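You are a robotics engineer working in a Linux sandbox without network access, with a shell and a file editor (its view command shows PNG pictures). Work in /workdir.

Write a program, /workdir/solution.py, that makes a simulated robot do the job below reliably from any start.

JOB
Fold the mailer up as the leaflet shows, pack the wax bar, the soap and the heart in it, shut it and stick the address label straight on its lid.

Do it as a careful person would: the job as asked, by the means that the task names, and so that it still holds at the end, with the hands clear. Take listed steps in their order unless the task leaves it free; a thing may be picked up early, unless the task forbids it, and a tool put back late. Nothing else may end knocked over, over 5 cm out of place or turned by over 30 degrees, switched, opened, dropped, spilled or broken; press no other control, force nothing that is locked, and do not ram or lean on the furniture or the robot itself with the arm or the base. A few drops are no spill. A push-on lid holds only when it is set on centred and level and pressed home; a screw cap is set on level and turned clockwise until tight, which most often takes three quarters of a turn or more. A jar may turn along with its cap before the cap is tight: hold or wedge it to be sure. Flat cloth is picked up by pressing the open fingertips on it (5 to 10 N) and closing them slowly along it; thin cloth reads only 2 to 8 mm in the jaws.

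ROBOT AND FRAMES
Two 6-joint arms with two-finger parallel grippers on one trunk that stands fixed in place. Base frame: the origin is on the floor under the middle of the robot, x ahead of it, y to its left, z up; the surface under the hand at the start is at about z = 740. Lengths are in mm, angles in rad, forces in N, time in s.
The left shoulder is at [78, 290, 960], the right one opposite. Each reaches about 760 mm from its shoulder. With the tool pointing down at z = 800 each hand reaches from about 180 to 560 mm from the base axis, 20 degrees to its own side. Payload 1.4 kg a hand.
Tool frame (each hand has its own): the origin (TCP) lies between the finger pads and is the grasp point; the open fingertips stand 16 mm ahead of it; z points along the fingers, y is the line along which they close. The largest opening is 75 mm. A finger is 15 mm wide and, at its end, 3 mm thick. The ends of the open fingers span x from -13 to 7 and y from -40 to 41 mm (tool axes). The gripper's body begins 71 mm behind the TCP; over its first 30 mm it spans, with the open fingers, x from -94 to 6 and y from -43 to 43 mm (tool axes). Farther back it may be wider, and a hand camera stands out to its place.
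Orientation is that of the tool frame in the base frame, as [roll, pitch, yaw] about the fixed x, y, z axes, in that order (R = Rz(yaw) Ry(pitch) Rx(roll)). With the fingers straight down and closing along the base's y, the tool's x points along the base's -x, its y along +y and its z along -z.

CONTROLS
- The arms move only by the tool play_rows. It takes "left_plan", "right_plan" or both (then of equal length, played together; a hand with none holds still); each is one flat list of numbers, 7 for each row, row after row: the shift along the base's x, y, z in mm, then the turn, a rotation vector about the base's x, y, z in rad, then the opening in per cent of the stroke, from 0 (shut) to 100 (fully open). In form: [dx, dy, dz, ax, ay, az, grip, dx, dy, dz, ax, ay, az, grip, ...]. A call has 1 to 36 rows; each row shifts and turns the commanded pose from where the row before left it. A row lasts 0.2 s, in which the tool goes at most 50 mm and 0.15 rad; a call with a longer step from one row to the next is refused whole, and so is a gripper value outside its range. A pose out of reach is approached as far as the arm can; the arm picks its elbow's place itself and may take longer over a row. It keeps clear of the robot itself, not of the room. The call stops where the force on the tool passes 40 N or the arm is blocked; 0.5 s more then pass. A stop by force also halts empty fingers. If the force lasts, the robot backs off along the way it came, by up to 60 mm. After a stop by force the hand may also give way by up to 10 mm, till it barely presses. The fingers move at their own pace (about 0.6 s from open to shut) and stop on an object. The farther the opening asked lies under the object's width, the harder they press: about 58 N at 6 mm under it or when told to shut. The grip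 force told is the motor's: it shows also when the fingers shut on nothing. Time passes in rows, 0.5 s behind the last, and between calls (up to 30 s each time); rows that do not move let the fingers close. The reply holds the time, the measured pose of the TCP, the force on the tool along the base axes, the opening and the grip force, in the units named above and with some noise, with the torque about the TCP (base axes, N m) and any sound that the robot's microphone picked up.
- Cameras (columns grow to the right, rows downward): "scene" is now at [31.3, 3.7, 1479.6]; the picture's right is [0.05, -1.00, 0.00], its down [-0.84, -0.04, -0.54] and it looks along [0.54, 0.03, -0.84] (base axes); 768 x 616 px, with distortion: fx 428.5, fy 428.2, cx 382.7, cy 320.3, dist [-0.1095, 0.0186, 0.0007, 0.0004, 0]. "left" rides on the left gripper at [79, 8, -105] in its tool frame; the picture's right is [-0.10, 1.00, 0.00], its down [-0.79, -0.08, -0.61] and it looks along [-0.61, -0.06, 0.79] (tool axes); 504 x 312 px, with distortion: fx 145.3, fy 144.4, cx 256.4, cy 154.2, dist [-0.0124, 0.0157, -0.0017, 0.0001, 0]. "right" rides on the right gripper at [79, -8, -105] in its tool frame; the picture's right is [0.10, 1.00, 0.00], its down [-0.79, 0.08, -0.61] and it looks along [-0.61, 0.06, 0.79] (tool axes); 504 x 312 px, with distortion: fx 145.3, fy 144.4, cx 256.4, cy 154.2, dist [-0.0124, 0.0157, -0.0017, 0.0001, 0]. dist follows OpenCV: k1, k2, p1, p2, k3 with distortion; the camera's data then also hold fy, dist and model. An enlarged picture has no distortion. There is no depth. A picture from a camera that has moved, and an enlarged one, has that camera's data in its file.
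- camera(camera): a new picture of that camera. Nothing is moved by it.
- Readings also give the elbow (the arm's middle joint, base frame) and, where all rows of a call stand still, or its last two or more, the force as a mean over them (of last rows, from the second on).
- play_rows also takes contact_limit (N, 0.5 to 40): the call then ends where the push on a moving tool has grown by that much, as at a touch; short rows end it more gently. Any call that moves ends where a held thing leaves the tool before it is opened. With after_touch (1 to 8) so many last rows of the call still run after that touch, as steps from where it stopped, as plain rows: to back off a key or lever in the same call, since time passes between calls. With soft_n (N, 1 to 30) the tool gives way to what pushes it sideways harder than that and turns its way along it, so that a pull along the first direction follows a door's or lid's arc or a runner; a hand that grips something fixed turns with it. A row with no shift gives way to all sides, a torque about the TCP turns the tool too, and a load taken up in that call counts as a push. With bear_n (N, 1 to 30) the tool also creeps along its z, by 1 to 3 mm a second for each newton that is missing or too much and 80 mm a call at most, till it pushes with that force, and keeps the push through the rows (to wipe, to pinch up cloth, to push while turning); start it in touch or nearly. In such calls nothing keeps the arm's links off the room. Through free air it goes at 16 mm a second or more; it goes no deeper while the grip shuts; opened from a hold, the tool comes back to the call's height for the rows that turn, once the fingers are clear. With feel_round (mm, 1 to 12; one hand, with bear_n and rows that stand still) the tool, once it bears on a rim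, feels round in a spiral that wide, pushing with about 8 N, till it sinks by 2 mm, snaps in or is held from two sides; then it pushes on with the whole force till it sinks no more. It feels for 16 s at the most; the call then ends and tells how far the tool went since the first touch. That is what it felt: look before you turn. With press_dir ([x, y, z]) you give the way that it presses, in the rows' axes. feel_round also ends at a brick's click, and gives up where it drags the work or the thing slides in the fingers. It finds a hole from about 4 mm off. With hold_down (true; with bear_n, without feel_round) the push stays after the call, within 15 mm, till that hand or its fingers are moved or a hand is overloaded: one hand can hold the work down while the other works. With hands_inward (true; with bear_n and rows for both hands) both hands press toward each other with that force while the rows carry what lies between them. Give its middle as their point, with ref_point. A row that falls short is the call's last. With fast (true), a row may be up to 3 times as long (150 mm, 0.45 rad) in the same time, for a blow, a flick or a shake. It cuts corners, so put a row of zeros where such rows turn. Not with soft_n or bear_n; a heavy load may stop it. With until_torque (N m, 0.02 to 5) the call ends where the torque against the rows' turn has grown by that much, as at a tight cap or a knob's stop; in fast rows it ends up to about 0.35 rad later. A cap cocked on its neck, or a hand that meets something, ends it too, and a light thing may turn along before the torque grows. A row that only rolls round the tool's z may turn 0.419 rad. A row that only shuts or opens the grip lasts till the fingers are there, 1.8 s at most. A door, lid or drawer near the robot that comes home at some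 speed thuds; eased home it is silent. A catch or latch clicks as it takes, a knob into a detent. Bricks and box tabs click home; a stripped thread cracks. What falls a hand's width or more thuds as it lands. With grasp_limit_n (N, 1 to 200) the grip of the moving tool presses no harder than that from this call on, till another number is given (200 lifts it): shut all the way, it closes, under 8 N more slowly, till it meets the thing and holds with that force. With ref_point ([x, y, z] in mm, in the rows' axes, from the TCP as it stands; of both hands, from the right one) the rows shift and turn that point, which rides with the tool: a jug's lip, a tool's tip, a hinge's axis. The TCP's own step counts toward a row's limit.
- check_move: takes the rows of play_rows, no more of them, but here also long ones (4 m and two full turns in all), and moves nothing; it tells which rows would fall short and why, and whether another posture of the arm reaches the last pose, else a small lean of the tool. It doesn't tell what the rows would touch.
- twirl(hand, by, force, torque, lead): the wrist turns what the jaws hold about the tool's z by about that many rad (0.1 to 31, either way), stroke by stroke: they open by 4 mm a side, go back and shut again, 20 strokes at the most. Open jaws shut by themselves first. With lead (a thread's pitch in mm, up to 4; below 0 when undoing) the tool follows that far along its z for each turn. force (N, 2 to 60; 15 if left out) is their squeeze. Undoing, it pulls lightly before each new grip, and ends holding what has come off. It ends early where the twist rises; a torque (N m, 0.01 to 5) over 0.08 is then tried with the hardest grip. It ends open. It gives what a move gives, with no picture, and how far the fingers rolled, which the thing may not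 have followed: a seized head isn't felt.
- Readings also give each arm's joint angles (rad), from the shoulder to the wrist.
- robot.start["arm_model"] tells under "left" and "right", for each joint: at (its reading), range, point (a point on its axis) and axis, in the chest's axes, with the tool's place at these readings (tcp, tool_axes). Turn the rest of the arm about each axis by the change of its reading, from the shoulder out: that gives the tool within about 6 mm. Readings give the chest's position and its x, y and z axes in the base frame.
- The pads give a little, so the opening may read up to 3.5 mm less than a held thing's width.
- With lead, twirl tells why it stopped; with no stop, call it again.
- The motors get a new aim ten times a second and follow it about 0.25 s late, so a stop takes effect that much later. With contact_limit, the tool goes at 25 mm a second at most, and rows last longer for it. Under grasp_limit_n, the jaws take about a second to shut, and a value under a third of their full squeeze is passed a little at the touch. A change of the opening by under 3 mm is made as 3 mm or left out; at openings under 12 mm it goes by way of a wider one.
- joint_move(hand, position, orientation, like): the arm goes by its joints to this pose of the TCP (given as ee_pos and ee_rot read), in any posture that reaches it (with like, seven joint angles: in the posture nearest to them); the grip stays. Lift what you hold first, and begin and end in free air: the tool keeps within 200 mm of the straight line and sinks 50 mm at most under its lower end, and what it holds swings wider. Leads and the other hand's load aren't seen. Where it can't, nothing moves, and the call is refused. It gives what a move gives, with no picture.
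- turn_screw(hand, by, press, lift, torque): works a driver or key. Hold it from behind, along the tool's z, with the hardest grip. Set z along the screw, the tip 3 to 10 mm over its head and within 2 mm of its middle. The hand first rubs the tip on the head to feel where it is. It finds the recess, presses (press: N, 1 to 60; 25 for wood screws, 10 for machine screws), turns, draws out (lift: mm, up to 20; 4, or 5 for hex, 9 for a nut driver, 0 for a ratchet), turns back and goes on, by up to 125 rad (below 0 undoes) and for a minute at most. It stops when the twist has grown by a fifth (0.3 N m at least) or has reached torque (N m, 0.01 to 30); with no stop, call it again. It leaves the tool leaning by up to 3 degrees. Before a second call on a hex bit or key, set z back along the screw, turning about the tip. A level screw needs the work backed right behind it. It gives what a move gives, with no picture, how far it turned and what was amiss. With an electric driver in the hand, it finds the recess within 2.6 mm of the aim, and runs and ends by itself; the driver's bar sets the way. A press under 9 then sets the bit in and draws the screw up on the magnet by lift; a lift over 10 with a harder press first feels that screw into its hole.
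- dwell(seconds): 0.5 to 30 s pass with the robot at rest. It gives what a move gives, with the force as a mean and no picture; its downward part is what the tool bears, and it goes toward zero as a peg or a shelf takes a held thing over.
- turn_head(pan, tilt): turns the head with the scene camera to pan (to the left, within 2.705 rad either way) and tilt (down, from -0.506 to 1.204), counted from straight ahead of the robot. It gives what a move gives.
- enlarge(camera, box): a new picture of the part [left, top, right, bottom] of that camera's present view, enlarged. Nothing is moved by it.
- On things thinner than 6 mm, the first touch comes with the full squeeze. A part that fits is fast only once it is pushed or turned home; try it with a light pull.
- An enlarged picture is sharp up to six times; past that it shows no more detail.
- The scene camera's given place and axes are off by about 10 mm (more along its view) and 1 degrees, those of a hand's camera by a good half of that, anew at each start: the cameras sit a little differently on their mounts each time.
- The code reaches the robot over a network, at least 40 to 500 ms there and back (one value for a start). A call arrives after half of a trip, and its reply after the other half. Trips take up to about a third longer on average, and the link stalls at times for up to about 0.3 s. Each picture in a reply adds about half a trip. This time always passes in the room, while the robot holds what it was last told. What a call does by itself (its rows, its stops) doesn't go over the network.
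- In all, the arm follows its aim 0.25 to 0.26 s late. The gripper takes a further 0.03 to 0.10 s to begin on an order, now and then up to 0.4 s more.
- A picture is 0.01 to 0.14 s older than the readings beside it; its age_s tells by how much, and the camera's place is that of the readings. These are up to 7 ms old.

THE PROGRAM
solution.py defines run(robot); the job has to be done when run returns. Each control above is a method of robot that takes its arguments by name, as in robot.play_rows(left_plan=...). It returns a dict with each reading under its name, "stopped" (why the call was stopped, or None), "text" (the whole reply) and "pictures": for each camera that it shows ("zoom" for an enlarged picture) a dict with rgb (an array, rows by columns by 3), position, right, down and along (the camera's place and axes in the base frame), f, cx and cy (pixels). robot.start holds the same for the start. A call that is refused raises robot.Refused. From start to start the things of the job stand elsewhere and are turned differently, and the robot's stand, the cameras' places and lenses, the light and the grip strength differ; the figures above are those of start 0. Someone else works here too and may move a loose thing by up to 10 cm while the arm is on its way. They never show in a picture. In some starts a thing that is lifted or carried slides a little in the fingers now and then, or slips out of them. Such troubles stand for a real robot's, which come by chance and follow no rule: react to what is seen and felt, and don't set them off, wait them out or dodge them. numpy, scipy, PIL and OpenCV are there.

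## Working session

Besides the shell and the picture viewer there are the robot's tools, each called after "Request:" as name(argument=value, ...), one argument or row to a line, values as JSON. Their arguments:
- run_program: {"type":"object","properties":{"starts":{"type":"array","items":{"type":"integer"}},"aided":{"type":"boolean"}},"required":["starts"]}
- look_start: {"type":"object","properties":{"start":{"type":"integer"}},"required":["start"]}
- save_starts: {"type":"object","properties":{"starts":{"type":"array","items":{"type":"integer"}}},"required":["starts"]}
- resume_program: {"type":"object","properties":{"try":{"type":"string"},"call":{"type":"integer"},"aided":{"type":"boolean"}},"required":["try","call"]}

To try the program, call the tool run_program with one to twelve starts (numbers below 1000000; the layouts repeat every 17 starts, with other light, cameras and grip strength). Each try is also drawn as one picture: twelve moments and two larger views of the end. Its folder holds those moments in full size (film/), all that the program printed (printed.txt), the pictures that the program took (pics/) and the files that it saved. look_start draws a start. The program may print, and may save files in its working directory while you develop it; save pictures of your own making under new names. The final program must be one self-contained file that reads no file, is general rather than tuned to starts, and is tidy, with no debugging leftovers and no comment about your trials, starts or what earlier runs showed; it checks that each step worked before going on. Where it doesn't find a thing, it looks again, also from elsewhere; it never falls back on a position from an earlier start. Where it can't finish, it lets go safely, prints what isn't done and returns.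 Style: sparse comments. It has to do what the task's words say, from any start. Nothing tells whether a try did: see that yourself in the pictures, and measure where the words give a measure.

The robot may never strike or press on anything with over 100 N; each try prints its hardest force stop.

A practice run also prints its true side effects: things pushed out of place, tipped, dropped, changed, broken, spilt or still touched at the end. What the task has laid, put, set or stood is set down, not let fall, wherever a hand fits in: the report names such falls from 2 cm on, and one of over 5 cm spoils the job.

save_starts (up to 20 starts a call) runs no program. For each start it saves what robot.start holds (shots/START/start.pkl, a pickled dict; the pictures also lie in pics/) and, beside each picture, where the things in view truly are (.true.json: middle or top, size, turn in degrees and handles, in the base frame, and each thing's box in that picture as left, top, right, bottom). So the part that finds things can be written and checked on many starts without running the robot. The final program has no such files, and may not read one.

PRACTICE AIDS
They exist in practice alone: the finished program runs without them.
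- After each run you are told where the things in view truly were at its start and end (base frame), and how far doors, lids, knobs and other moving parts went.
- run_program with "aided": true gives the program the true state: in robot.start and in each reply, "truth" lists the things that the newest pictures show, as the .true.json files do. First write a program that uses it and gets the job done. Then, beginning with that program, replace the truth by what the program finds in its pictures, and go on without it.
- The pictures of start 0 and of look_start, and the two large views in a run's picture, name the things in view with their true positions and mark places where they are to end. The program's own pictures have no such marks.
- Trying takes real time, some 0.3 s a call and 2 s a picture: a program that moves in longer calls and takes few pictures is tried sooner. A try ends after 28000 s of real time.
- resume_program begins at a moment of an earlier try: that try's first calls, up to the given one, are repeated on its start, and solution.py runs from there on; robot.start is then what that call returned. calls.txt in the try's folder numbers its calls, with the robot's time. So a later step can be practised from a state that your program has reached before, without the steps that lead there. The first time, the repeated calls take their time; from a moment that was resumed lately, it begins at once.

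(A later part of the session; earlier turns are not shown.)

Request:
run_program(
  starts=[57,66,72,73,74,75,76,77,78,79,80,81],
  aided=true,
)

```text
start 57: the program ran to its end; ended at 1379 s after 565 calls; force stops 0; side effects: none; picture: runs/085_start57/film.png
truly, at the start (base frame, mm): mailer middle [511.0, -165.0, 741.0], turned -28.0 degrees; wax bar middle [430.0, 254.0, 748.0], turned -119.0 degrees; mailer inside top [512.0, -161.0, 743.0], turned -28.0 degrees; soap middle [452.0, 426.0, 748.0], turned 150.0 degrees; heart middle [585.0, 244.0, 748.0], turned 115.0 degrees; address label middle [503.0, -386.0, 815.0], turned -93.0 degrees; mailer left front ear middle [362.0, -187.0, 741.0], turned to -0.0 degrees (shut 90.0, open 0.0); mailer left outer wall middle [396.0, -104.0, 741.0], turned to -0.0 degrees (shut 90.0, open 0.0); mailer left wall top middle [365.0, -88.0, 741.0], turned to 0.0 degrees (shut 90.0, open 0.0); mailer left inner wall middle [334.0, -72.0, 741.0], turned to 0.0 degrees (shut 90.0, open 0.0); mailer front wall middle [469.0, -245.0, 741.0], turned to 0.0 degrees (shut 90.0, open 0.0); mailer left back ear middle [445.0, -29.0, 741.0], turned to 0.0 degrees (shut 90.0, open 0.0); mailer back wall middle [553.0, -84.0, 741.0], turned to -0.0 degrees (shut 90.0, open 0.0); mailer right front ear middle [576.0, -300.0, 741.0], turned to -0.0 degrees (shut 90.0, open 0.0); mailer left lid wing middle [497.0, 46.0, 741.0], turned to 0.0 degrees (shut 90.0, open 0.0); label feeder middle [544.0, -389.0, 777.0], turned -93.0 degrees
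truly, at the end (base frame, mm): mailer middle [431.0, 43.0, 741.0], turned -62.0 degrees; wax bar middle [412.0, 92.0, 751.0], turned -155.0 degrees; mailer inside top [435.0, 45.0, 743.0], turned -62.0 degrees; heart middle [441.0, 50.0, 751.0], turned 120.0 degrees; address label middle [445.0, 28.0, 804.0], turned -62.0 degrees; label feeder middle [544.0, -389.0, 777.0], turned -93.0 degrees; mailer left wall top middle [386.0, 127.0, 805.0], turned to 90.0 degrees (shut 90.0, open 0.0); mailer left outer wall middle [385.0, 129.0, 773.0], turned to 89.6 degrees (shut 90.0, open 0.0); mailer left back ear middle [414.0, 142.0, 771.0], turned to 89.5 degrees (shut 90.0, open 0.0); mailer left inner wall middle [388.0, 123.0, 774.0], turned to 89.4 degrees (shut 90.0, open 0.0); mailer left lid wing middle [390.0, 120.0, 779.0], turned to 89.1 degrees (shut 90.0, open 0.0); mailer left front ear middle [357.0, 111.0, 772.0], turned to 89.5 degrees (shut 90.0, open 0.0)
truly, parts that move: mailer left front ear turns from 90 (shut) to 0 (open) degrees: -0 at the start, -0.3 to 163.7 on the way, 89.5 at the end; mailer left outer wall turns from 90 (shut) to 0 (open) degrees: -0 at the start, -0 to 90.6 on the way, 89.6 at the end; mailer left wall top turns from 90 (shut) to 0 (open) degrees: 0 at the start, 0 to 98.6 on the way, 90 at the end; mailer left inner wall turns from 90 (shut) to 0 (open) degrees: 0 at the start, 0 to 109.7 on the way, 89.4 at the end; mailer front wall turns from 90 (shut) to 0 (open) degrees: 0 at the start, 0 to 134.2 on the way, 89.3 at the end; mailer left back ear turns from 90 (shut) to 0 (open) degrees: 0 at the start, -33.2 to 158.1 on the way, 89.5 at the end; mailer back wall turns from 90 (shut) to 0 (open) degrees: -0 at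 the start, -0 to 148.3 on the way, 91.1 at the end; mailer right front ear turns from 90 (shut) to 0 (open) degrees: -0 at the start, -0.3 to 160.7 on the way, 89.5 at the end

start 66: the program ran to its end; ended at 1136 s after 527 calls; force stops 0; side effects: none; picture: runs/085_start66/film.png
truly, at the start (base frame, mm): mailer middle [478.0, -89.0, 741.0], turned -35.0 degrees; wax bar middle [375.0, 274.0, 748.0], turned 34.0 degrees; mailer inside top [481.0, -86.0, 743.0], turned -35.0 degrees; soap middle [558.0, 378.0, 748.0], turned 45.0 degrees; heart middle [648.0, 253.0, 748.0], turned 164.0 degrees; address label middle [412.0, -371.0, 815.0], turned -126.0 degrees; mailer left front ear middle [328.0, -92.0, 741.0], turned to -0.0 degrees (shut 90.0, open 0.0); mailer front wall middle [426.0, -163.0, 741.0], turned to 0.0 degrees (shut 90.0, open 0.0); mailer left outer wall middle [372.0, -14.0, 741.0], turned to 0.0 degrees (shut 90.0, open 0.0); mailer left inner wall middle [316.0, 26.0, 741.0], turned to 0.0 degrees (shut 90.0, open 0.0); mailer left back ear middle [431.0, 54.0, 741.0], turned to 0.0 degrees (shut 90.0, open 0.0); mailer left lid wing middle [492.0, 122.0, 741.0], turned to 0.0 degrees (shut 90.0, open 0.0); mailer left wall top middle [344.0, 6.0, 741.0], turned to -0.0 degrees (shut 90.0, open 0.0); mailer right front ear middle [526.0, -232.0, 741.0], turned to -0.0 degrees (shut 90.0, open 0.0); mailer back wall middle [531.0, -15.0, 741.0], turned to -0.0 degrees (shut 90.0, open 0.0); label feeder middle [446.0, -394.0, 777.0], turned -126.0 degrees
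truly, at the end (base frame, mm): mailer middle [430.0, 50.0, 741.0], turned -59.0 degrees; mailer inside top [433.0, 52.0, 743.0], turned -59.0 degrees; soap middle [452.0, -3.0, 751.0], turned 27.0 degrees; heart middle [438.0, 55.0, 751.0], turned 120.0 degrees; address label middle [412.0, -371.0, 815.0], turned -126.0 degrees; label feeder middle [446.0, -394.0, 777.0], turned -126.0 degrees; mailer left wall top middle [381.0, 131.0, 805.0], turned to 89.8 degrees (shut 90.0, open 0.0); mailer left outer wall middle [379.0, 134.0, 773.0], turned to 89.6 degrees (shut 90.0, open 0.0); mailer left back ear middle [409.0, 149.0, 772.0], turned to 89.5 degrees (shut 90.0, open 0.0); mailer left lid wing middle [384.0, 125.0, 787.0], turned to 88.9 degrees (shut 90.0, open 0.0); mailer left front ear middle [352.0, 114.0, 772.0], turned to 89.5 degrees (shut 90.0, open 0.0)
truly, parts that move: mailer left front ear turns from 90 (shut) to 0 (open) degrees: -0 at the start, -0 to 166.4 on the way, 89.5 at the end; mailer front wall turns from 90 (shut) to 0 (open) degrees: 0 at the start, 0 to 133.7 on the way, 89.2 at the end; mailer left outer wall turns from 90 (shut) to 0 (open) degrees: 0 at the start, 0 to 90.6 on the way, 89.6 at the end; mailer left inner wall turns from 90 (shut) to 0 (open) degrees: 0 at the start, 0 to 109.4 on the way, 89.6 at the end; mailer left back ear turns from 90 (shut) to 0 (open) degrees: 0 at the start, -47.7 to 157.3 on the way, 89.5 at the end; mailer left lid wing turns from 90 (shut) to 0 (open) degrees: 0 at the start, 0 to 148.7 on the way, 88.9 at the end; mailer left wall top turns from 90 (shut) to 0 (open) degrees: -0 at the start, -0 to 95.9 on the way, 89.8 at the end; mailer right front ear turns from 90 (shut) to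 0 (open) degrees: -0 at the start, -0.1 to 161.2 on the way, 89.5 at the end
Trouble: the lid doesn't stay shut
Trouble: the lid doesn't stay shut
Trouble: the lid doesn't stay shut
Trouble: the lid doesn't stay shut

start 72: the program ran to its end; ended at 1147 s after 549 calls; force stops 0; side effects: none; picture: runs/085_start72/film.png
truly, at the start (base frame, mm): mailer middle [386.0, -65.0, 741.0], turned -15.0 degrees; wax bar middle [228.0, 449.0, 748.0], turned -87.0 degrees; mailer inside top [387.0, -61.0, 743.0], turned -15.0 degrees; soap middle [506.0, 306.0, 748.0], turned 0.0 degrees; heart middle [272.0, 282.0, 748.0], turned 176.0 degrees; address label middle [385.0, -379.0, 815.0], turned -63.0 degrees; mailer left lid wing middle [325.0, 137.0, 741.0], turned to 0.0 degrees (shut 90.0, open 0.0); mailer tuck flap middle [453.0, 191.0, 741.0], turned to -0.0 degrees (shut 90.0, open 0.0); mailer lid middle [431.0, 108.0, 741.0], turned to -0.0 degrees (shut 90.0, open 0.0); mailer left outer wall middle [261.0, -33.0, 741.0], turned to -0.0 degrees (shut 90.0, open 0.0); mailer left wall top middle [227.0, -24.0, 741.0], turned to 0.0 degrees (shut 90.0, open 0.0); mailer left back ear middle [291.0, 51.0, 741.0], turned to 0.0 degrees (shut 90.0, open 0.0); mailer left front ear middle [247.0, -121.0, 741.0], turned to -0.0 degrees (shut 90.0, open 0.0); mailer left inner wall middle [194.0, -15.0, 741.0], turned to 0.0 degrees (shut 90.0, open 0.0); mailer back wall middle [409.0, 23.0, 741.0], turned to -0.0 degrees (shut 90.0, open 0.0); mailer front wall middle [364.0, -153.0, 741.0], turned to 0.0 degrees (shut 90.0, open 0.0)
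truly, at the end (base frame, mm): mailer middle [429.0, 48.0, 741.0], turned -60.0 degrees; mailer inside top [433.0, 50.0, 743.0], turned -60.0 degrees; soap middle [456.0, -1.0, 751.0], turned 28.0 degrees; address label middle [439.0, 32.0, 804.0], turned -60.0 degrees; label feeder middle [422.0, -361.0, 777.0], turned -63.0 degrees; mailer left wall top middle [381.0, 130.0, 804.0], turned to 90.6 degrees (shut 90.0, open 0.0); mailer left outer wall middle [380.0, 133.0, 773.0], turned to 89.6 degrees (shut 90.0, open 0.0); mailer left inner wall middle [383.0, 127.0, 773.0], turned to 88.7 degrees (shut 90.0, open 0.0); mailer left lid wing middle [386.0, 123.0, 779.0], turned to 89.1 degrees (shut 90.0, open 0.0); mailer left front ear middle [353.0, 113.0, 772.0], turned to 89.5 degrees (shut 90.0, open 0.0)
truly, parts that move: mailer left lid wing turns from 90 (shut) to 0 (open) degrees: 0 at the start, -0.4 to 154 on the way, 89.1 at the end; mailer tuck flap turns from 90 (shut) to 0 (open) degrees: -0 at the start, -0.6 to 123 on the way, 88.5 at the end; mailer lid turns from 90 (shut) to 0 (open) degrees: -0 at the start, -3.8 to 91.3 on the way, 91.1 at the end; mailer left outer wall turns from 90 (shut) to 0 (open) degrees: -0 at the start, -0 to 90.6 on the way, 89.6 at the end; mailer left wall top turns from 90 (shut) to 0 (open) degrees: 0 at the start, 0 to 98.1 on the way, 90.6 at the end; mailer left back ear turns from 90 (shut) to 0 (open) degrees: 0 at the start, -39.7 to 160.3 on the way, 89.5 at the end; mailer left front ear turns from 90 (shut) to 0 (open) degrees: -0 at the start, -1.8 to 163.7 on the way, 89.5 at the end; mailer left inner wall turns from 90 (shut) to 0 (open) degrees: 0 at the start, 0 to 109.9 on the way, 88.7 at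 the end

start 73: the program ran to its end; ended at 1284 s after 575 calls; force stops 1, the hardest at 40 N; side effects: none; picture: runs/085_start73/film.png
truly, at the start (base frame, mm): mailer middle [488.0, -163.0, 741.0], turned -131.0 degrees; wax bar middle [506.0, 145.0, 748.0], turned 171.0 degrees; mailer inside top [491.0, -166.0, 743.0], turned -131.0 degrees; soap middle [401.0, 175.0, 748.0], turned 46.0 degrees; heart middle [485.0, 307.0, 748.0], turned 180.0 degrees; address label middle [353.0, -499.0, 815.0], turned -85.0 degrees; mailer right front ear middle [341.0, -196.0, 741.0], turned to -0.0 degrees (shut 90.0, open 0.0); mailer right outer wall middle [403.0, -261.0, 741.0], turned to -0.0 degrees (shut 90.0, open 0.0); mailer right wall top middle [380.0, -287.0, 741.0], turned to 0.0 degrees (shut 90.0, open 0.0); mailer right inner wall middle [357.0, -313.0, 741.0], turned to 0.0 degrees (shut 90.0, open 0.0); mailer front wall middle [420.0, -104.0, 741.0], turned to 0.0 degrees (shut 90.0, open 0.0); mailer right back ear middle [476.0, -313.0, 741.0], turned to 0.0 degrees (shut 90.0, open 0.0); mailer back wall middle [556.0, -222.0, 741.0], turned to -0.0 degrees (shut 90.0, open 0.0); mailer left front ear middle [500.0, -13.0, 741.0], turned to -0.0 degrees (shut 90.0, open 0.0); mailer right lid wing middle [552.0, -364.0, 741.0], turned to 0.0 degrees (shut 90.0, open 0.0); mailer left outer wall middle [573.0, -65.0, 741.0], turned to -0.0 degrees (shut 90.0, open 0.0)
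truly, at the end (base frame, mm): mailer middle [428.0, 48.0, 741.0], turned -58.0 degrees; wax bar middle [407.0, 97.0, 751.0], turned -152.0 degrees; mailer inside top [432.0, 50.0, 743.0], turned -58.0 degrees; heart middle [442.0, 54.0, 751.0], turned 120.0 degrees; address label middle [444.0, 32.0, 804.0], turned -58.0 degrees; label feeder middle [394.0, -495.0, 777.0], turned -85.0 degrees; mailer left wall top middle [378.0, 129.0, 805.0], turned to 90.1 degrees (shut 90.0, open 0.0); mailer left outer wall middle [376.0, 131.0, 773.0], turned to 89.6 degrees (shut 90.0, open 0.0); mailer left back ear middle [405.0, 146.0, 771.0], turned to 89.5 degrees (shut 90.0, open 0.0); mailer left inner wall middle [380.0, 125.0, 773.0], turned to 89.2 degrees (shut 90.0, open 0.0); mailer left lid wing middle [382.0, 122.0, 779.0], turned to 89.1 degrees (shut 90.0, open 0.0); mailer left front ear middle [350.0, 111.0, 772.0], turned to 89.5 degrees (shut 90.0, open 0.0)
truly, parts that move: mailer right front ear turns from 90 (shut) to 0 (open) degrees: -0 at the start, -0 to 160.4 on the way, 89.5 at the end; mailer right outer wall turns from 90 (shut) to 0 (open) degrees: -0 at the start, -0 to 90.4 on the way, 89.6 at the end; mailer right wall top turns from 90 (shut) to 0 (open) degrees: 0 at the start, 0 to 99.7 on the way, 91 at the end; mailer right inner wall turns from 90 (shut) to 0 (open) degrees: 0 at the start, 0 to 106 on the way, 88.3 at the end; mailer front wall turns from 90 (shut) to 0 (open) degrees: 0 at the start, 0 to 127.5 on the way, 89.3 at the end; mailer right back ear turns from 90 (shut) to 0 (open) degrees: 0 at the start, -43.6 to 156.5 on the way, 89.5 at the end; mailer back wall turns from 90 (shut) to 0 (open) degrees: -0 at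 the start, -0 to 150.9 on the way, 91.1 at the end; mailer left front ear turns from 90 (shut) to 0 (open) degrees: -0 at the start, -0 to 167 on the way, 89.5 at the end

start 74: the program ran to its end; ended at 1190 s after 547 calls; force stops 0; side effects: none; picture: runs/085_start74/film.png
truly, at the start (base frame, mm): mailer middle [511.0, -165.0, 741.0], turned -28.0 degrees; wax bar middle [430.0, 254.0, 748.0], turned -119.0 degrees; mailer inside top [512.0, -161.0, 743.0], turned -28.0 degrees; soap middle [452.0, 426.0, 748.0], turned 150.0 degrees; heart middle [585.0, 244.0, 748.0], turned 115.0 degrees; address label middle [503.0, -386.0, 815.0], turned -93.0 degrees; mailer left lid wing middle [497.0, 46.0, 741.0], turned to 0.0 degrees (shut 90.0, open 0.0); label feeder middle [544.0, -389.0, 777.0], turned -93.0 degrees; mailer left back ear middle [445.0, -29.0, 741.0], turned to 0.0 degrees (shut 90.0, open 0.0); mailer left inner wall middle [334.0, -72.0, 741.0], turned to 0.0 degrees (shut 90.0, open 0.0); mailer left wall top middle [365.0, -88.0, 741.0], turned to 0.0 degrees (shut 90.0, open 0.0); mailer left outer wall middle [396.0, -104.0, 741.0], turned to -0.0 degrees (shut 90.0, open 0.0); mailer front wall middle [469.0, -245.0, 741.0], turned to 0.0 degrees (shut 90.0, open 0.0); mailer tuck flap middle [634.0, 70.0, 741.0], turned to -0.0 degrees (shut 90.0, open 0.0); mailer lid middle [594.0, -6.0, 741.0], turned to -0.0 degrees (shut 90.0, open 0.0); mailer right front ear middle [576.0, -300.0, 741.0], turned to -0.0 degrees (shut 90.0, open 0.0)
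truly, at the end (base frame, mm): mailer middle [432.0, 41.0, 741.0], turned -61.0 degrees; mailer inside top [435.0, 43.0, 743.0], turned -61.0 degrees; heart middle [440.0, 47.0, 751.0], turned 121.0 degrees; address label middle [444.0, 26.0, 804.0], turned -62.0 degrees; label feeder middle [544.0, -389.0, 777.0], turned -93.0 degrees; mailer left wall top middle [386.0, 125.0, 804.0], turned to 90.7 degrees (shut 90.0, open 0.0); mailer left outer wall middle [385.0, 127.0, 773.0], turned to 89.6 degrees (shut 90.0, open 0.0); mailer left back ear middle [415.0, 140.0, 771.0], turned to 89.5 degrees (shut 90.0, open 0.0); mailer left inner wall middle [388.0, 121.0, 773.0], turned to 88.7 degrees (shut 90.0, open 0.0); mailer left lid wing middle [391.0, 118.0, 779.0], turned to 89.1 degrees (shut 90.0, open 0.0); mailer left front ear middle [357.0, 109.0, 772.0], turned to 89.5 degrees (shut 90.0, open 0.0)
truly, parts that move: mailer left lid wing turns from 90 (shut) to 0 (open) degrees: 0 at the start, 0 to 149.5 on the way, 89.1 at the end; mailer left back ear turns from 90 (shut) to 0 (open) degrees: 0 at the start, -42 to 158.1 on the way, 89.5 at the end; mailer left inner wall turns from 90 (shut) to 0 (open) degrees: 0 at the start, 0 to 108.3 on the way, 88.7 at the end; mailer left wall top turns from 90 (shut) to 0 (open) degrees: 0 at the start, 0 to 98.8 on the way, 90.7 at the end; mailer left outer wall turns from 90 (shut) to 0 (open) degrees: -0 at the start, -0 to 90.6 on the way, 89.6 at the end; mailer front wall turns from 90 (shut) to 0 (open) degrees: 0 at the start, 0 to 136.4 on the way, 89.3 at the end; mailer tuck flap turns from 90 (shut) to 0 (open) degrees: -0 at the start, -0.5 to 117.4 on the way, 88.4 at the end; mailer lid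 turns from 90 (shut) to 0 (open) degrees: -0 at the start, -3.6 to 91.2 on the way, 91.2 at the end

start 75: the program ran to its end; ended at 1212 s after 566 calls; force stops 0; side effects: none; picture: runs/085_start75/film.png
truly, at the start (base frame, mm): mailer middle [342.0, -128.0, 741.0], turned -85.0 degrees; wax bar middle [244.0, 293.0, 748.0], turned -137.0 degrees; mailer inside top [346.0, -127.0, 743.0], turned -85.0 degrees; soap middle [425.0, 130.0, 748.0], turned -104.0 degrees; heart middle [386.0, 315.0, 748.0], turned 47.0 degrees; address label middle [440.0, -376.0, 815.0], turned -116.0 degrees; mailer left inner wall middle [327.0, 71.0, 741.0], turned to 0.0 degrees (shut 90.0, open 0.0); mailer left wall top middle [329.0, 37.0, 741.0], turned to 0.0 degrees (shut 90.0, open 0.0); mailer left outer wall middle [332.0, 2.0, 741.0], turned to -0.0 degrees (shut 90.0, open 0.0); mailer left front ear middle [244.0, -14.0, 741.0], turned to -0.0 degrees (shut 90.0, open 0.0); mailer front wall middle [252.0, -135.0, 741.0], turned to 0.0 degrees (shut 90.0, open 0.0); mailer left back ear middle [422.0, 0.0, 741.0], turned to 0.0 degrees (shut 90.0, open 0.0); mailer right front ear middle [263.0, -255.0, 741.0], turned to -0.0 degrees (shut 90.0, open 0.0); mailer left lid wing middle [513.0, -3.0, 741.0], turned to 0.0 degrees (shut 90.0, open 0.0); mailer back wall middle [433.0, -120.0, 741.0], turned to -0.0 degrees (shut 90.0, open 0.0); mailer right outer wall middle [353.0, -257.0, 741.0], turned to -0.0 degrees (shut 90.0, open 0.0)
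truly, at the end (base frame, mm): mailer middle [438.0, 34.0, 741.0], turned -60.0 degrees; mailer inside top [441.0, 36.0, 743.0], turned -60.0 degrees; soap middle [461.0, -12.0, 751.0], turned 33.0 degrees; address label middle [440.0, -376.0, 815.0], turned -116.0 degrees; label feeder middle [477.0, -394.0, 777.0], turned -116.0 degrees; mailer left wall top middle [390.0, 116.0, 804.0], turned to 91.8 degrees (shut 90.0, open 0.0); mailer left outer wall middle [388.0, 119.0, 773.0], turned to 89.6 degrees (shut 90.0, open 0.0); mailer left back ear middle [419.0, 133.0, 772.0], turned to 89.5 degrees (shut 90.0, open 0.0); mailer left lid wing middle [394.0, 109.0, 787.0], turned to 88.9 degrees (shut 90.0, open 0.0); mailer left inner wall middle [392.0, 113.0, 773.0], turned to 87.6 degrees (shut 90.0, open 0.0); mailer left front ear middle [361.0, 100.0, 772.0], turned to 89.5 degrees (shut 90.0, open 0.0)
truly, parts that move: mailer left inner wall turns from 90 (shut) to 0 (open) degrees: 0 at the start, 0 to 107.5 on the way, 87.6 at the end; mailer left wall top turns from 90 (shut) to 0 (open) degrees: 0 at the start, 0 to 98.6 on the way, 91.8 at the end; mailer left outer wall turns from 90 (shut) to 0 (open) degrees: -0 at the start, -0 to 90.6 on the way, 89.6 at the end; mailer left front ear turns from 90 (shut) to 0 (open) degrees: -0 at the start, -2.7 to 168 on the way, 89.5 at the end; mailer front wall turns from 90 (shut) to 0 (open) degrees: 0 at the start, 0 to 135.8 on the way, 89.4 at the end; mailer left back ear turns from 90 (shut) to 0 (open) degrees: 0 at the start, -39.6 to 156.6 on the way, 89.5 at the end; mailer right front ear turns from 90 (shut) to 0 (open) degrees: -0 at the start, -2.7 to 161.3 on the way, 89.5 at the end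; mailer left lid wing turns from 90 (shut) to 0 (open) degrees: 0 at the start, 0 to 151.4 on the way, 88.9 at the end
Trouble: the lid doesn't stay shut
Trouble: the lid doesn't stay shut
Trouble: the lid doesn't stay shut
Trouble: the lid doesn't stay shut

start 76: the program ran to its end; ended at 1163 s after 562 calls; force stops 0; side effects: none; picture: runs/085_start76/film.png
truly, at the start (base frame, mm): mailer middle [425.0, 112.0, 741.0], turned 169.0 degrees; wax bar middle [229.0, 258.0, 748.0], turned 154.0 degrees; mailer inside top [424.0, 108.0, 743.0], turned 169.0 degrees; soap middle [326.0, 401.0, 748.0], turned 155.0 degrees; heart middle [485.0, 354.0, 748.0], turned 171.0 degrees; address label middle [312.0, -362.0, 815.0], turned -90.0 degrees; mailer right lid wing middle [282.0, -44.0, 741.0], turned to 0.0 degrees (shut 90.0, open 0.0); mailer right back ear middle [289.0, 47.0, 741.0], turned to 0.0 degrees (shut 90.0, open 0.0); mailer lid middle [391.0, -64.0, 741.0], turned to -0.0 degrees (shut 90.0, open 0.0); mailer back wall middle [408.0, 23.0, 741.0], turned to -0.0 degrees (shut 90.0, open 0.0); mailer right front ear middle [323.0, 222.0, 741.0], turned to -0.0 degrees (shut 90.0, open 0.0); mailer tuck flap middle [375.0, -148.0, 741.0], turned to -0.0 degrees (shut 90.0, open 0.0); mailer right outer wall middle [298.0, 137.0, 741.0], turned to -0.0 degrees (shut 90.0, open 0.0); mailer right wall top middle [263.0, 143.0, 741.0], turned to 0.0 degrees (shut 90.0, open 0.0); mailer right inner wall middle [230.0, 150.0, 741.0], turned to 0.0 degrees (shut 90.0, open 0.0); mailer front wall middle [442.0, 200.0, 741.0], turned to 0.0 degrees (shut 90.0, open 0.0)
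truly, at the end (base frame, mm): mailer middle [419.0, 52.0, 741.0], turned -59.0 degrees; mailer inside top [423.0, 54.0, 743.0], turned -59.0 degrees; heart middle [431.0, 57.0, 751.0], turned 118.0 degrees; address label middle [433.0, 36.0, 804.0], turned -59.0 degrees; label feeder middle [353.0, -361.0, 777.0], turned -90.0 degrees; mailer left wall top middle [370.0, 133.0, 804.0], turned to 91.1 degrees (shut 90.0, open 0.0); mailer left outer wall middle [368.0, 136.0, 773.0], turned to 89.6 degrees (shut 90.0, open 0.0); mailer left back ear middle [397.0, 150.0, 771.0], turned to 89.5 degrees (shut 90.0, open 0.0); mailer left inner wall middle [372.0, 130.0, 773.0], turned to 88.2 degrees (shut 90.0, open 0.0); mailer left lid wing middle [375.0, 126.0, 779.0], turned to 90.6 degrees (shut 90.0, open 0.0); mailer left front ear middle [342.0, 116.0, 772.0], turned to 89.5 degrees (shut 90.0, open 0.0)
truly, parts that move: mailer right lid wing turns from 90 (shut) to 0 (open) degrees: 0 at the start, 0 to 149.3 on the way, 89 at the end; mailer right back ear turns from 90 (shut) to 0 (open) degrees: 0 at the start, -26.6 to 156.6 on the way, 89.5 at the end; mailer lid turns from 90 (shut) to 0 (open) degrees: -0 at the start, -10.4 to 91.2 on the way, 91.2 at the end; mailer back wall turns from 90 (shut) to 0 (open) degrees: -0 at the start, -0 to 154.7 on the way, 91.1 at the end; mailer right front ear turns from 90 (shut) to 0 (open) degrees: -0 at the start, -3.3 to 162.1 on the way, 89.5 at the end; mailer tuck flap turns from 90 (shut) to 0 (open) degrees: -0 at the start, -0.9 to 120 on the way, 88.4 at the end; mailer right outer wall turns from 90 (shut) to 0 (open) degrees: -0 at the start, -0 to 90.4 on the way, 89.6 at the end; mailer right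 wall top turns from 90 (shut) to 0 (open) degrees: 0 at the start, 0 to 99.6 on the way, 91.8 at the end

start 77: the program ran to its end; ended at 1585 s after 738 calls; force stops 0; side effects: heart was let fall 2 cm into its place; picture: runs/085_start77/film.png
truly, at the start (base frame, mm): mailer middle [396.0, -48.0, 741.0], turned -78.0 degrees; wax bar middle [411.0, 388.0, 748.0], turned -70.0 degrees; mailer inside top [400.0, -48.0, 743.0], turned -78.0 degrees; soap middle [561.0, 380.0, 748.0], turned -51.0 degrees; heart middle [442.0, 232.0, 748.0], turned -10.0 degrees; address label middle [577.0, -362.0, 815.0], turned -81.0 degrees; mailer front wall middle [307.0, -67.0, 741.0], turned to 0.0 degrees (shut 90.0, open 0.0); mailer right front ear middle [334.0, -186.0, 741.0], turned to -0.0 degrees (shut 90.0, open 0.0); mailer right outer wall middle [423.0, -176.0, 741.0], turned to -0.0 degrees (shut 90.0, open 0.0); mailer right wall top middle [430.0, -210.0, 741.0], turned to 0.0 degrees (shut 90.0, open 0.0); mailer left front ear middle [283.0, 51.0, 741.0], turned to -0.0 degrees (shut 90.0, open 0.0); mailer right inner wall middle [438.0, -243.0, 741.0], turned to 0.0 degrees (shut 90.0, open 0.0); mailer left inner wall middle [354.0, 146.0, 741.0], turned to 0.0 degrees (shut 90.0, open 0.0); mailer back wall middle [484.0, -29.0, 741.0], turned to -0.0 degrees (shut 90.0, open 0.0); mailer right back ear middle [508.0, -148.0, 741.0], turned to 0.0 degrees (shut 90.0, open 0.0); mailer left outer wall middle [368.0, 79.0, 741.0], turned to -0.0 degrees (shut 90.0, open 0.0)
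truly, at the end (base frame, mm): mailer middle [427.0, 42.0, 741.0], turned -60.0 degrees; wax bar middle [406.0, 86.0, 751.0], turned 30.0 degrees; mailer inside top [431.0, 44.0, 743.0], turned -60.0 degrees; soap middle [446.0, -12.0, 751.0], turned 27.0 degrees; heart middle [367.0, 334.0, 756.0], turned 89.0 degrees; address label middle [577.0, -362.0, 815.0], turned -81.0 degrees; mailer left lid wing middle [417.0, 138.0, 863.0], turned to 87.4 degrees (shut 90.0, open 0.0); mailer left wall top middle [380.0, 125.0, 804.0], turned to 91.2 degrees (shut 90.0, open 0.0); mailer left outer wall middle [378.0, 128.0, 773.0], turned to 89.6 degrees (shut 90.0, open 0.0); mailer left back ear middle [409.0, 141.0, 772.0], turned to 89.5 degrees (shut 90.0, open 0.0); mailer left inner wall middle [382.0, 122.0, 773.0], turned to 88.2 degrees (shut 90.0, open 0.0); mailer left front ear middle [352.0, 108.0, 772.0], turned to 89.5 degrees (shut 90.0, open 0.0); label feeder middle [617.0, -355.0, 777.0], turned -81.0 degrees; mailer tuck flap middle [464.0, 64.0, 938.0], turned to 48.1 degrees (shut 90.0, open 0.0)
truly, parts that move: mailer front wall turns from 90 (shut) to 0 (open) degrees: 0 at the start, 0 to 135.7 on the way, 89.9 at the end; mailer right front ear turns from 90 (shut) to 0 (open) degrees: -0 at the start, -2.5 to 161.8 on the way, 89.5 at the end; mailer right outer wall turns from 90 (shut) to 0 (open) degrees: -0 at the start, -0 to 90.5 on the way, 89.6 at the end; mailer right wall top turns from 90 (shut) to 0 (open) degrees: 0 at the start, 0 to 99.4 on the way, 92.2 at the end; mailer left front ear turns from 90 (shut) to 0 (open) degrees: -0 at the start, -2.5 to 167.9 on the way, 89.5 at the end; mailer right inner wall turns from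 90 (shut) to 0 (open) degrees: 0 at the start, 0 to 105.7 on the way, 87.1 at the end; mailer left inner wall turns from 90 (shut) to 0 (open) degrees: 0 at the start, 0 to 107.7 on the way, 88.2 at the end; mailer back wall turns from 90 (shut) to 0 (open) degrees: -0 at the start, -0 to 150.5 on the way, 89.4 at the end
Trouble: the goods don't stay in the mailer
Trouble: the goods don't stay in the mailer
Trouble: the goods don't stay in the mailer
Trouble: the goods don't stay in the mailer

start 78: the program ran to its end; ended at 1275 s after 543 calls; force stops 0; side effects: none; picture: runs/085_start78/film.png
truly, at the start (base frame, mm): mailer middle [456.0, -146.0, 741.0], turned 42.0 degrees; wax bar middle [503.0, 406.0, 748.0], turned -159.0 degrees; mailer inside top [453.0, -143.0, 743.0], turned 42.0 degrees; soap middle [525.0, 119.0, 748.0], turned -34.0 degrees; heart middle [564.0, 238.0, 748.0], turned -161.0 degrees; address label middle [437.0, -408.0, 815.0], turned -79.0 degrees; mailer left back ear middle [306.0, -160.0, 741.0], turned to 0.0 degrees (shut 90.0, open 0.0); mailer left lid wing middle [254.0, -85.0, 741.0], turned to 0.0 degrees (shut 90.0, open 0.0); mailer back wall middle [396.0, -78.0, 741.0], turned to -0.0 degrees (shut 90.0, open 0.0); mailer left outer wall middle [359.0, -233.0, 741.0], turned to -0.0 degrees (shut 90.0, open 0.0); mailer left wall top middle [333.0, -256.0, 741.0], turned to 0.0 degrees (shut 90.0, open 0.0); mailer lid middle [337.0, -12.0, 741.0], turned to -0.0 degrees (shut 90.0, open 0.0); mailer left inner wall middle [307.0, -279.0, 741.0], turned to 0.0 degrees (shut 90.0, open 0.0); mailer tuck flap middle [280.0, 52.0, 741.0], turned to -0.0 degrees (shut 90.0, open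 0.0); mailer left front ear middle [425.0, -293.0, 741.0], turned to -0.0 degrees (shut 90.0, open 0.0); mailer front wall middle [516.0, -213.0, 741.0], turned to 0.0 degrees (shut 90.0, open 0.0)
truly, at the end (base frame, mm): mailer middle [411.0, 37.0, 741.0], turned -61.0 degrees; mailer inside top [414.0, 39.0, 743.0], turned -61.0 degrees; soap middle [439.0, -12.0, 751.0], turned 31.0 degrees; heart middle [407.0, 29.0, 751.0], turned -60.0 degrees; address label middle [428.0, 21.0, 804.0], turned -61.0 degrees; label feeder middle [477.0, -400.0, 777.0], turned -79.0 degrees; mailer left wall top middle [365.0, 121.0, 804.0], turned to 90.6 degrees (shut 90.0, open 0.0); mailer left outer wall middle [363.0, 124.0, 773.0], turned to 89.6 degrees (shut 90.0, open 0.0); mailer left back ear middle [393.0, 136.0, 771.0], turned to 89.5 degrees (shut 90.0, open 0.0); mailer left inner wall middle [367.0, 117.0, 773.0], turned to 88.8 degrees (shut 90.0, open 0.0); mailer left lid wing middle [369.0, 114.0, 779.0], turned to 89.1 degrees (shut 90.0, open 0.0); mailer left front ear middle [336.0, 105.0, 772.0], turned to 89.5 degrees (shut 90.0, open 0.0)
truly, parts that move: mailer left back ear turns from 90 (shut) to 0 (open) degrees: 0 at the start, -50.5 to 156.9 on the way, 89.5 at the end; mailer left lid wing turns from 90 (shut) to 0 (open) degrees: 0 at the start, 0 to 150.3 on the way, 89.1 at the end; mailer back wall turns from 90 (shut) to 0 (open) degrees: -0 at the start, -0 to 152.7 on the way, 91.1 at the end; mailer left outer wall turns from 90 (shut) to 0 (open) degrees: -0 at the start, -0 to 90.7 on the way, 89.6 at the end; mailer left wall top turns from 90 (shut) to 0 (open) degrees: 0 at the start, 0 to 96.1 on the way, 90.6 at the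 end; mailer lid turns from 90 (shut) to 0 (open) degrees: -0 at the start, -7.7 to 91.4 on the way, 91.2 at the end; mailer left inner wall turns from 90 (shut) to 0 (open) degrees: 0 at the start, 0 to 102.9 on the way, 88.8 at the end; mailer tuck flap turns from 90 (shut) to 0 (open) degrees: -0 at the start, -0.9 to 123.8 on the way, 88.4 at the end

start 79: the program ran to its end; ended at 1173 s after 548 calls; force stops 0; side effects: none; picture: runs/085_start79/film.png
truly, at the start (base frame, mm): mailer middle [442.0, -164.0, 741.0], turned -46.0 degrees; wax bar middle [390.0, 103.0, 748.0], turned -86.0 degrees; mailer inside top [445.0, -162.0, 743.0], turned -46.0 degrees; soap middle [401.0, 226.0, 748.0], turned -3.0 degrees; heart middle [596.0, 194.0, 748.0], turned 133.0 degrees; address label middle [353.0, -448.0, 815.0], turned -78.0 degrees; mailer left front ear middle [294.0, -138.0, 741.0], turned to -0.0 degrees (shut 90.0, open 0.0); mailer left outer wall middle [352.0, -70.0, 741.0], turned to -0.0 degrees (shut 90.0, open 0.0); mailer front wall middle [377.0, -227.0, 741.0], turned to 0.0 degrees (shut 90.0, open 0.0); mailer left wall top middle [328.0, -45.0, 741.0], turned to 0.0 degrees (shut 90.0, open 0.0); mailer left inner wall middle [304.0, -20.0, 741.0], turned to 0.0 degrees (shut 90.0, open 0.0); mailer left back ear middle [423.0, -15.0, 741.0], turned to 0.0 degrees (shut 90.0, open 0.0); mailer back wall middle [508.0, -102.0, 741.0], turned to -0.0 degrees (shut 90.0, open 0.0); mailer right front ear middle [461.0, -314.0, 741.0], turned to -0.0 degrees (shut 90.0, open 0.0); mailer right outer wall middle [532.0, -258.0, 741.0], turned to -0.0 degrees (shut 90.0, open 0.0); label feeder middle [393.0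, -439.0, 777.0], turned -78.0 degrees
truly, at the end (base frame, mm): mailer middle [426.0, 45.0, 741.0], turned -61.0 degrees; heart middle [436.0, 49.0, 751.0], turned 118.0 degrees; address label middle [437.0, 27.0, 804.0], turned -61.0 degrees; label feeder middle [393.0, -439.0, 777.0], turned -78.0 degrees; mailer left wall top middle [380.0, 128.0, 804.0], turned to 91.0 degrees (shut 90.0, open 0.0); mailer left outer wall middle [379.0, 131.0, 773.0], turned to 89.6 degrees (shut 90.0, open 0.0); mailer left back ear middle [408.0, 144.0, 771.0], turned to 89.5 degrees (shut 90.0, open 0.0); mailer left inner wall middle [382.0, 125.0, 773.0], turned to 88.3 degrees (shut 90.0, open 0.0); mailer left lid wing middle [384.0, 122.0, 779.0], turned to 89.1 degrees (shut 90.0, open 0.0); mailer left front ear middle [351.0, 112.0, 772.0], turned to 89.5 degrees (shut 90.0, open 0.0)
truly, parts that move: mailer left front ear turns from 90 (shut) to 0 (open) degrees: -0 at the start, -2.9 to 168.8 on the way, 89.5 at the end; mailer left outer wall turns from 90 (shut) to 0 (open) degrees: -0 at the start, -0 to 90.7 on the way, 89.6 at the end; mailer front wall turns from 90 (shut) to 0 (open) degrees: 0 at the start, 0 to 135.9 on the way, 89.3 at the end; mailer left wall top turns from 90 (shut) to 0 (open) degrees: 0 at the start, 0 to 98.6 on the way, 91 at the end; mailer left inner wall turns from 90 (shut) to 0 (open) degrees: 0 at the start, 0 to 110.1 on the way, 88.3 at the end; mailer left back ear turns from 90 (shut) to 0 (open) degrees: 0 at the start, -41 to 158.5 on the way, 89.5 at the end; mailer back wall turns from 90 (shut) to 0 (open) degrees: -0 at the start, -0 to 150.2 on the way, 91.1 at the end; mailer right front ear turns from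 90 (shut) to 0 (open) degrees: -0 at the start, -2.9 to 161.6 on the way, 89.5 at the end

start 80: the program ran to its end; ended at 1253 s after 568 calls; force stops 0; side effects: none; picture: runs/085_start80/film.png
truly, at the start (base frame, mm): mailer middle [423.0, 71.0, 741.0], turned -116.0 degrees; wax bar middle [403.0, 400.0, 748.0], turned 97.0 degrees; mailer inside top [426.0, 70.0, 743.0], turned -116.0 degrees; soap middle [519.0, 449.0, 748.0], turned 68.0 degrees; heart middle [590.0, 315.0, 748.0], turned -78.0 degrees; address label middle [386.0, -350.0, 815.0], turned -126.0 degrees; mailer right front ear middle [290.0, 1.0, 741.0], turned to -0.0 degrees (shut 90.0, open 0.0); mailer right wall top middle [351.0, -77.0, 741.0], turned to 0.0 degrees (shut 90.0, open 0.0); mailer left front ear middle [395.0, 219.0, 741.0], turned to -0.0 degrees (shut 90.0, open 0.0); mailer right inner wall middle [337.0, -108.0, 741.0], turned to 0.0 degrees (shut 90.0, open 0.0); mailer right outer wall middle [367.0, -46.0, 741.0], turned to -0.0 degrees (shut 90.0, open 0.0); mailer front wall middle [341.0, 110.0, 741.0], turned to 0.0 degrees (shut 90.0, open 0.0); mailer right back ear middle [451.0, -76.0, 741.0], turned to 0.0 degrees (shut 90.0, open 0.0); mailer left outer wall middle [479.0, 189.0, 741.0], turned to -0.0 degrees (shut 90.0, open 0.0); mailer left wall top middle [494.0, 220.0, 741.0], turned to 0.0 degrees (shut 90.0, open 0.0); mailer left inner wall middle [509.0, 251.0, 741.0], turned to 0.0 degrees (shut 90.0, open 0.0)
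truly, at the end (base frame, mm): mailer middle [419.0, 53.0, 741.0], turned -59.0 degrees; mailer inside top [422.0, 56.0, 743.0], turned -59.0 degrees; soap middle [442.0, 3.0, 751.0], turned 26.0 degrees; heart middle [412.0, 52.0, 751.0], turned -59.0 degrees; address label middle [435.0, 38.0, 804.0], turned -60.0 degrees; label feeder middle [420.0, -374.0, 777.0], turned -126.0 degrees; mailer left wall top middle [370.0, 135.0, 804.0], turned to 91.4 degrees (shut 90.0, open 0.0); mailer left back ear middle [437.0, 185.0, 772.0], turned to -70.0 degrees (shut 90.0, open 0.0); mailer left outer wall middle [368.0, 138.0, 773.0], turned to 89.5 degrees (shut 90.0, open 0.0); mailer left inner wall middle [372.0, 132.0, 773.0], turned to 88.0 degrees (shut 90.0, open 0.0); mailer left lid wing middle [375.0, 129.0, 779.0], turned to 89.6 degrees (shut 90.0, open 0.0); mailer left front ear middle [342.0, 118.0, 772.0], turned to 89.5 degrees (shut 90.0, open 0.0)
truly, parts that move: mailer right front ear turns from 90 (shut) to 0 (open) degrees: -0 at the start, -0.8 to 162.3 on the way, 89.5 at the end; mailer right wall top turns from 90 (shut) to 0 (open) degrees: 0 at the start, 0 to 90.6 on the way, 89.6 at the end; mailer left front ear turns from 90 (shut) to 0 (open) degrees: -0 at the start, -0.8 to 169 on the way, 89.5 at the end; mailer right inner wall turns from 90 (shut) to 0 (open) degrees: 0 at the start, 0 to 110.3 on the way, 89.7 at the end; mailer right outer wall turns from 90 (shut) to 0 (open) degrees: -0 at the start, -0 to 90.5 on the way, 89.6 at the end; mailer front wall turns from 90 (shut) to 0 (open) degrees: 0 at the start, 0 to 134.6 on the way, 89.4 at the end; mailer right back ear turns from 90 (shut) to 0 (open) degrees: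 0 at the start, -56.9 to 159.6 on the way, 89.5 at the end; mailer left outer wall turns from 90 (shut) to 0 (open) degrees: -0 at the start, -0 to 90.6 on the way, 89.5 at the end
Trouble: an ear doesn't stay in

start 81: the program ran to its end; ended at 1232 s after 557 calls; force stops 0; side effects: none; picture: runs/085_start81/film.png
truly, at the start (base frame, mm): mailer middle [370.0, -96.0, 741.0], turned -71.0 degrees; wax bar middle [414.0, 265.0, 748.0], turned -58.0 degrees; mailer inside top [374.0, -95.0, 743.0], turned -71.0 degrees; soap middle [477.0, 155.0, 748.0], turned 21.0 degrees; heart middle [550.0, 289.0, 748.0], turned 126.0 degrees; address label middle [563.0, -370.0, 815.0], turned -72.0 degrees; mailer front wall middle [285.0, -125.0, 741.0], turned to 0.0 degrees (shut 90.0, open 0.0); mailer left front ear middle [247.0, -10.0, 741.0], turned to -0.0 degrees (shut 90.0, open 0.0); mailer left outer wall middle [329.0, 27.0, 741.0], turned to -0.0 degrees (shut 90.0, open 0.0); mailer left wall top middle [317.0, 60.0, 741.0], turned to 0.0 degrees (shut 90.0, open 0.0); mailer right front ear middle [325.0, -239.0, 741.0], turned to -0.0 degrees (shut 90.0, open 0.0); mailer left inner wall middle [306.0, 93.0, 741.0], turned to 0.0 degrees (shut 90.0, open 0.0); mailer back wall middle [456.0, -67.0, 741.0], turned to -0.0 degrees (shut 90.0, open 0.0); mailer right outer wall middle [412.0, -219.0, 741.0], turned to -0.0 degrees (shut 90.0, open 0.0); mailer left back ear middle [416.0, 48.0, 741.0], turned to 0.0 degrees (shut 90.0, open 0.0); mailer right wall top middle [423.0, -252.0, 741.0], turned to 0.0 degrees (shut 90.0, open 0.0)
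truly, at the end (base frame, mm): mailer middle [418.0, 27.0, 741.0], turned -63.0 degrees; wax bar middle [398.0, 70.0, 751.0], turned 26.0 degrees; mailer inside top [422.0, 29.0, 743.0], turned -63.0 degrees; soap middle [445.0, -22.0, 751.0], turned 30.0 degrees; heart middle [426.0, 29.0, 751.0], turned 116.0 degrees; address label middle [431.0, 11.0, 804.0], turned -63.0 degrees; mailer left wall top middle [375.0, 112.0, 804.0], turned to 90.7 degrees (shut 90.0, open 0.0); mailer left outer wall middle [374.0, 115.0, 773.0], turned to 89.6 degrees (shut 90.0, open 0.0); mailer left back ear middle [404.0, 126.0, 771.0], turned to 89.5 degrees (shut 90.0, open 0.0); mailer left inner wall middle [377.0, 109.0, 773.0], turned to 88.6 degrees (shut 90.0, open 0.0); mailer left lid wing middle [380.0, 105.0, 779.0], turned to 89.1 degrees (shut 90.0, open 0.0); mailer left front ear middle [346.0, 97.0, 772.0], turned to 89.5 degrees (shut 90.0, open 0.0); label feeder middle [602.0, -358.0, 777.0], turned -72.0 degrees
truly, parts that move: mailer front wall turns from 90 (shut) to 0 (open) degrees: 0 at the start, 0 to 134.3 on the way, 89.3 at the end; mailer left front ear turns from 90 (shut) to 0 (open) degrees: -0 at the start, -0.3 to 166.4 on the way, 89.5 at the end; mailer left outer wall turns from 90 (shut) to 0 (open) degrees: -0 at the start, -0 to 90.7 on the way, 89.6 at the end; mailer left wall top turns from 90 (shut) to 0 (open) degrees: 0 at the start, 0 to 95.3 on the way, 90.7 at the end; mailer right front ear turns from 90 (shut) to 0 (open) degrees: -0 at the start, -0.3 to 161.1 on the way, 89.5 at the end; mailer left inner wall turns from 90 (shut) to 0 (open) degrees: 0 at the start, 0 to 107.5 on the way, 88.6 at the end; mailer back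 wall turns from 90 (shut) to 0 (open) degrees: -0 at the start, -0 to 150.8 on the way, 91.1 at the end; mailer right outer wall turns from 90 (shut) to 0 (open) degrees: -0 at the start, -0 to 90.4 on the way, 89.6 at the end
```

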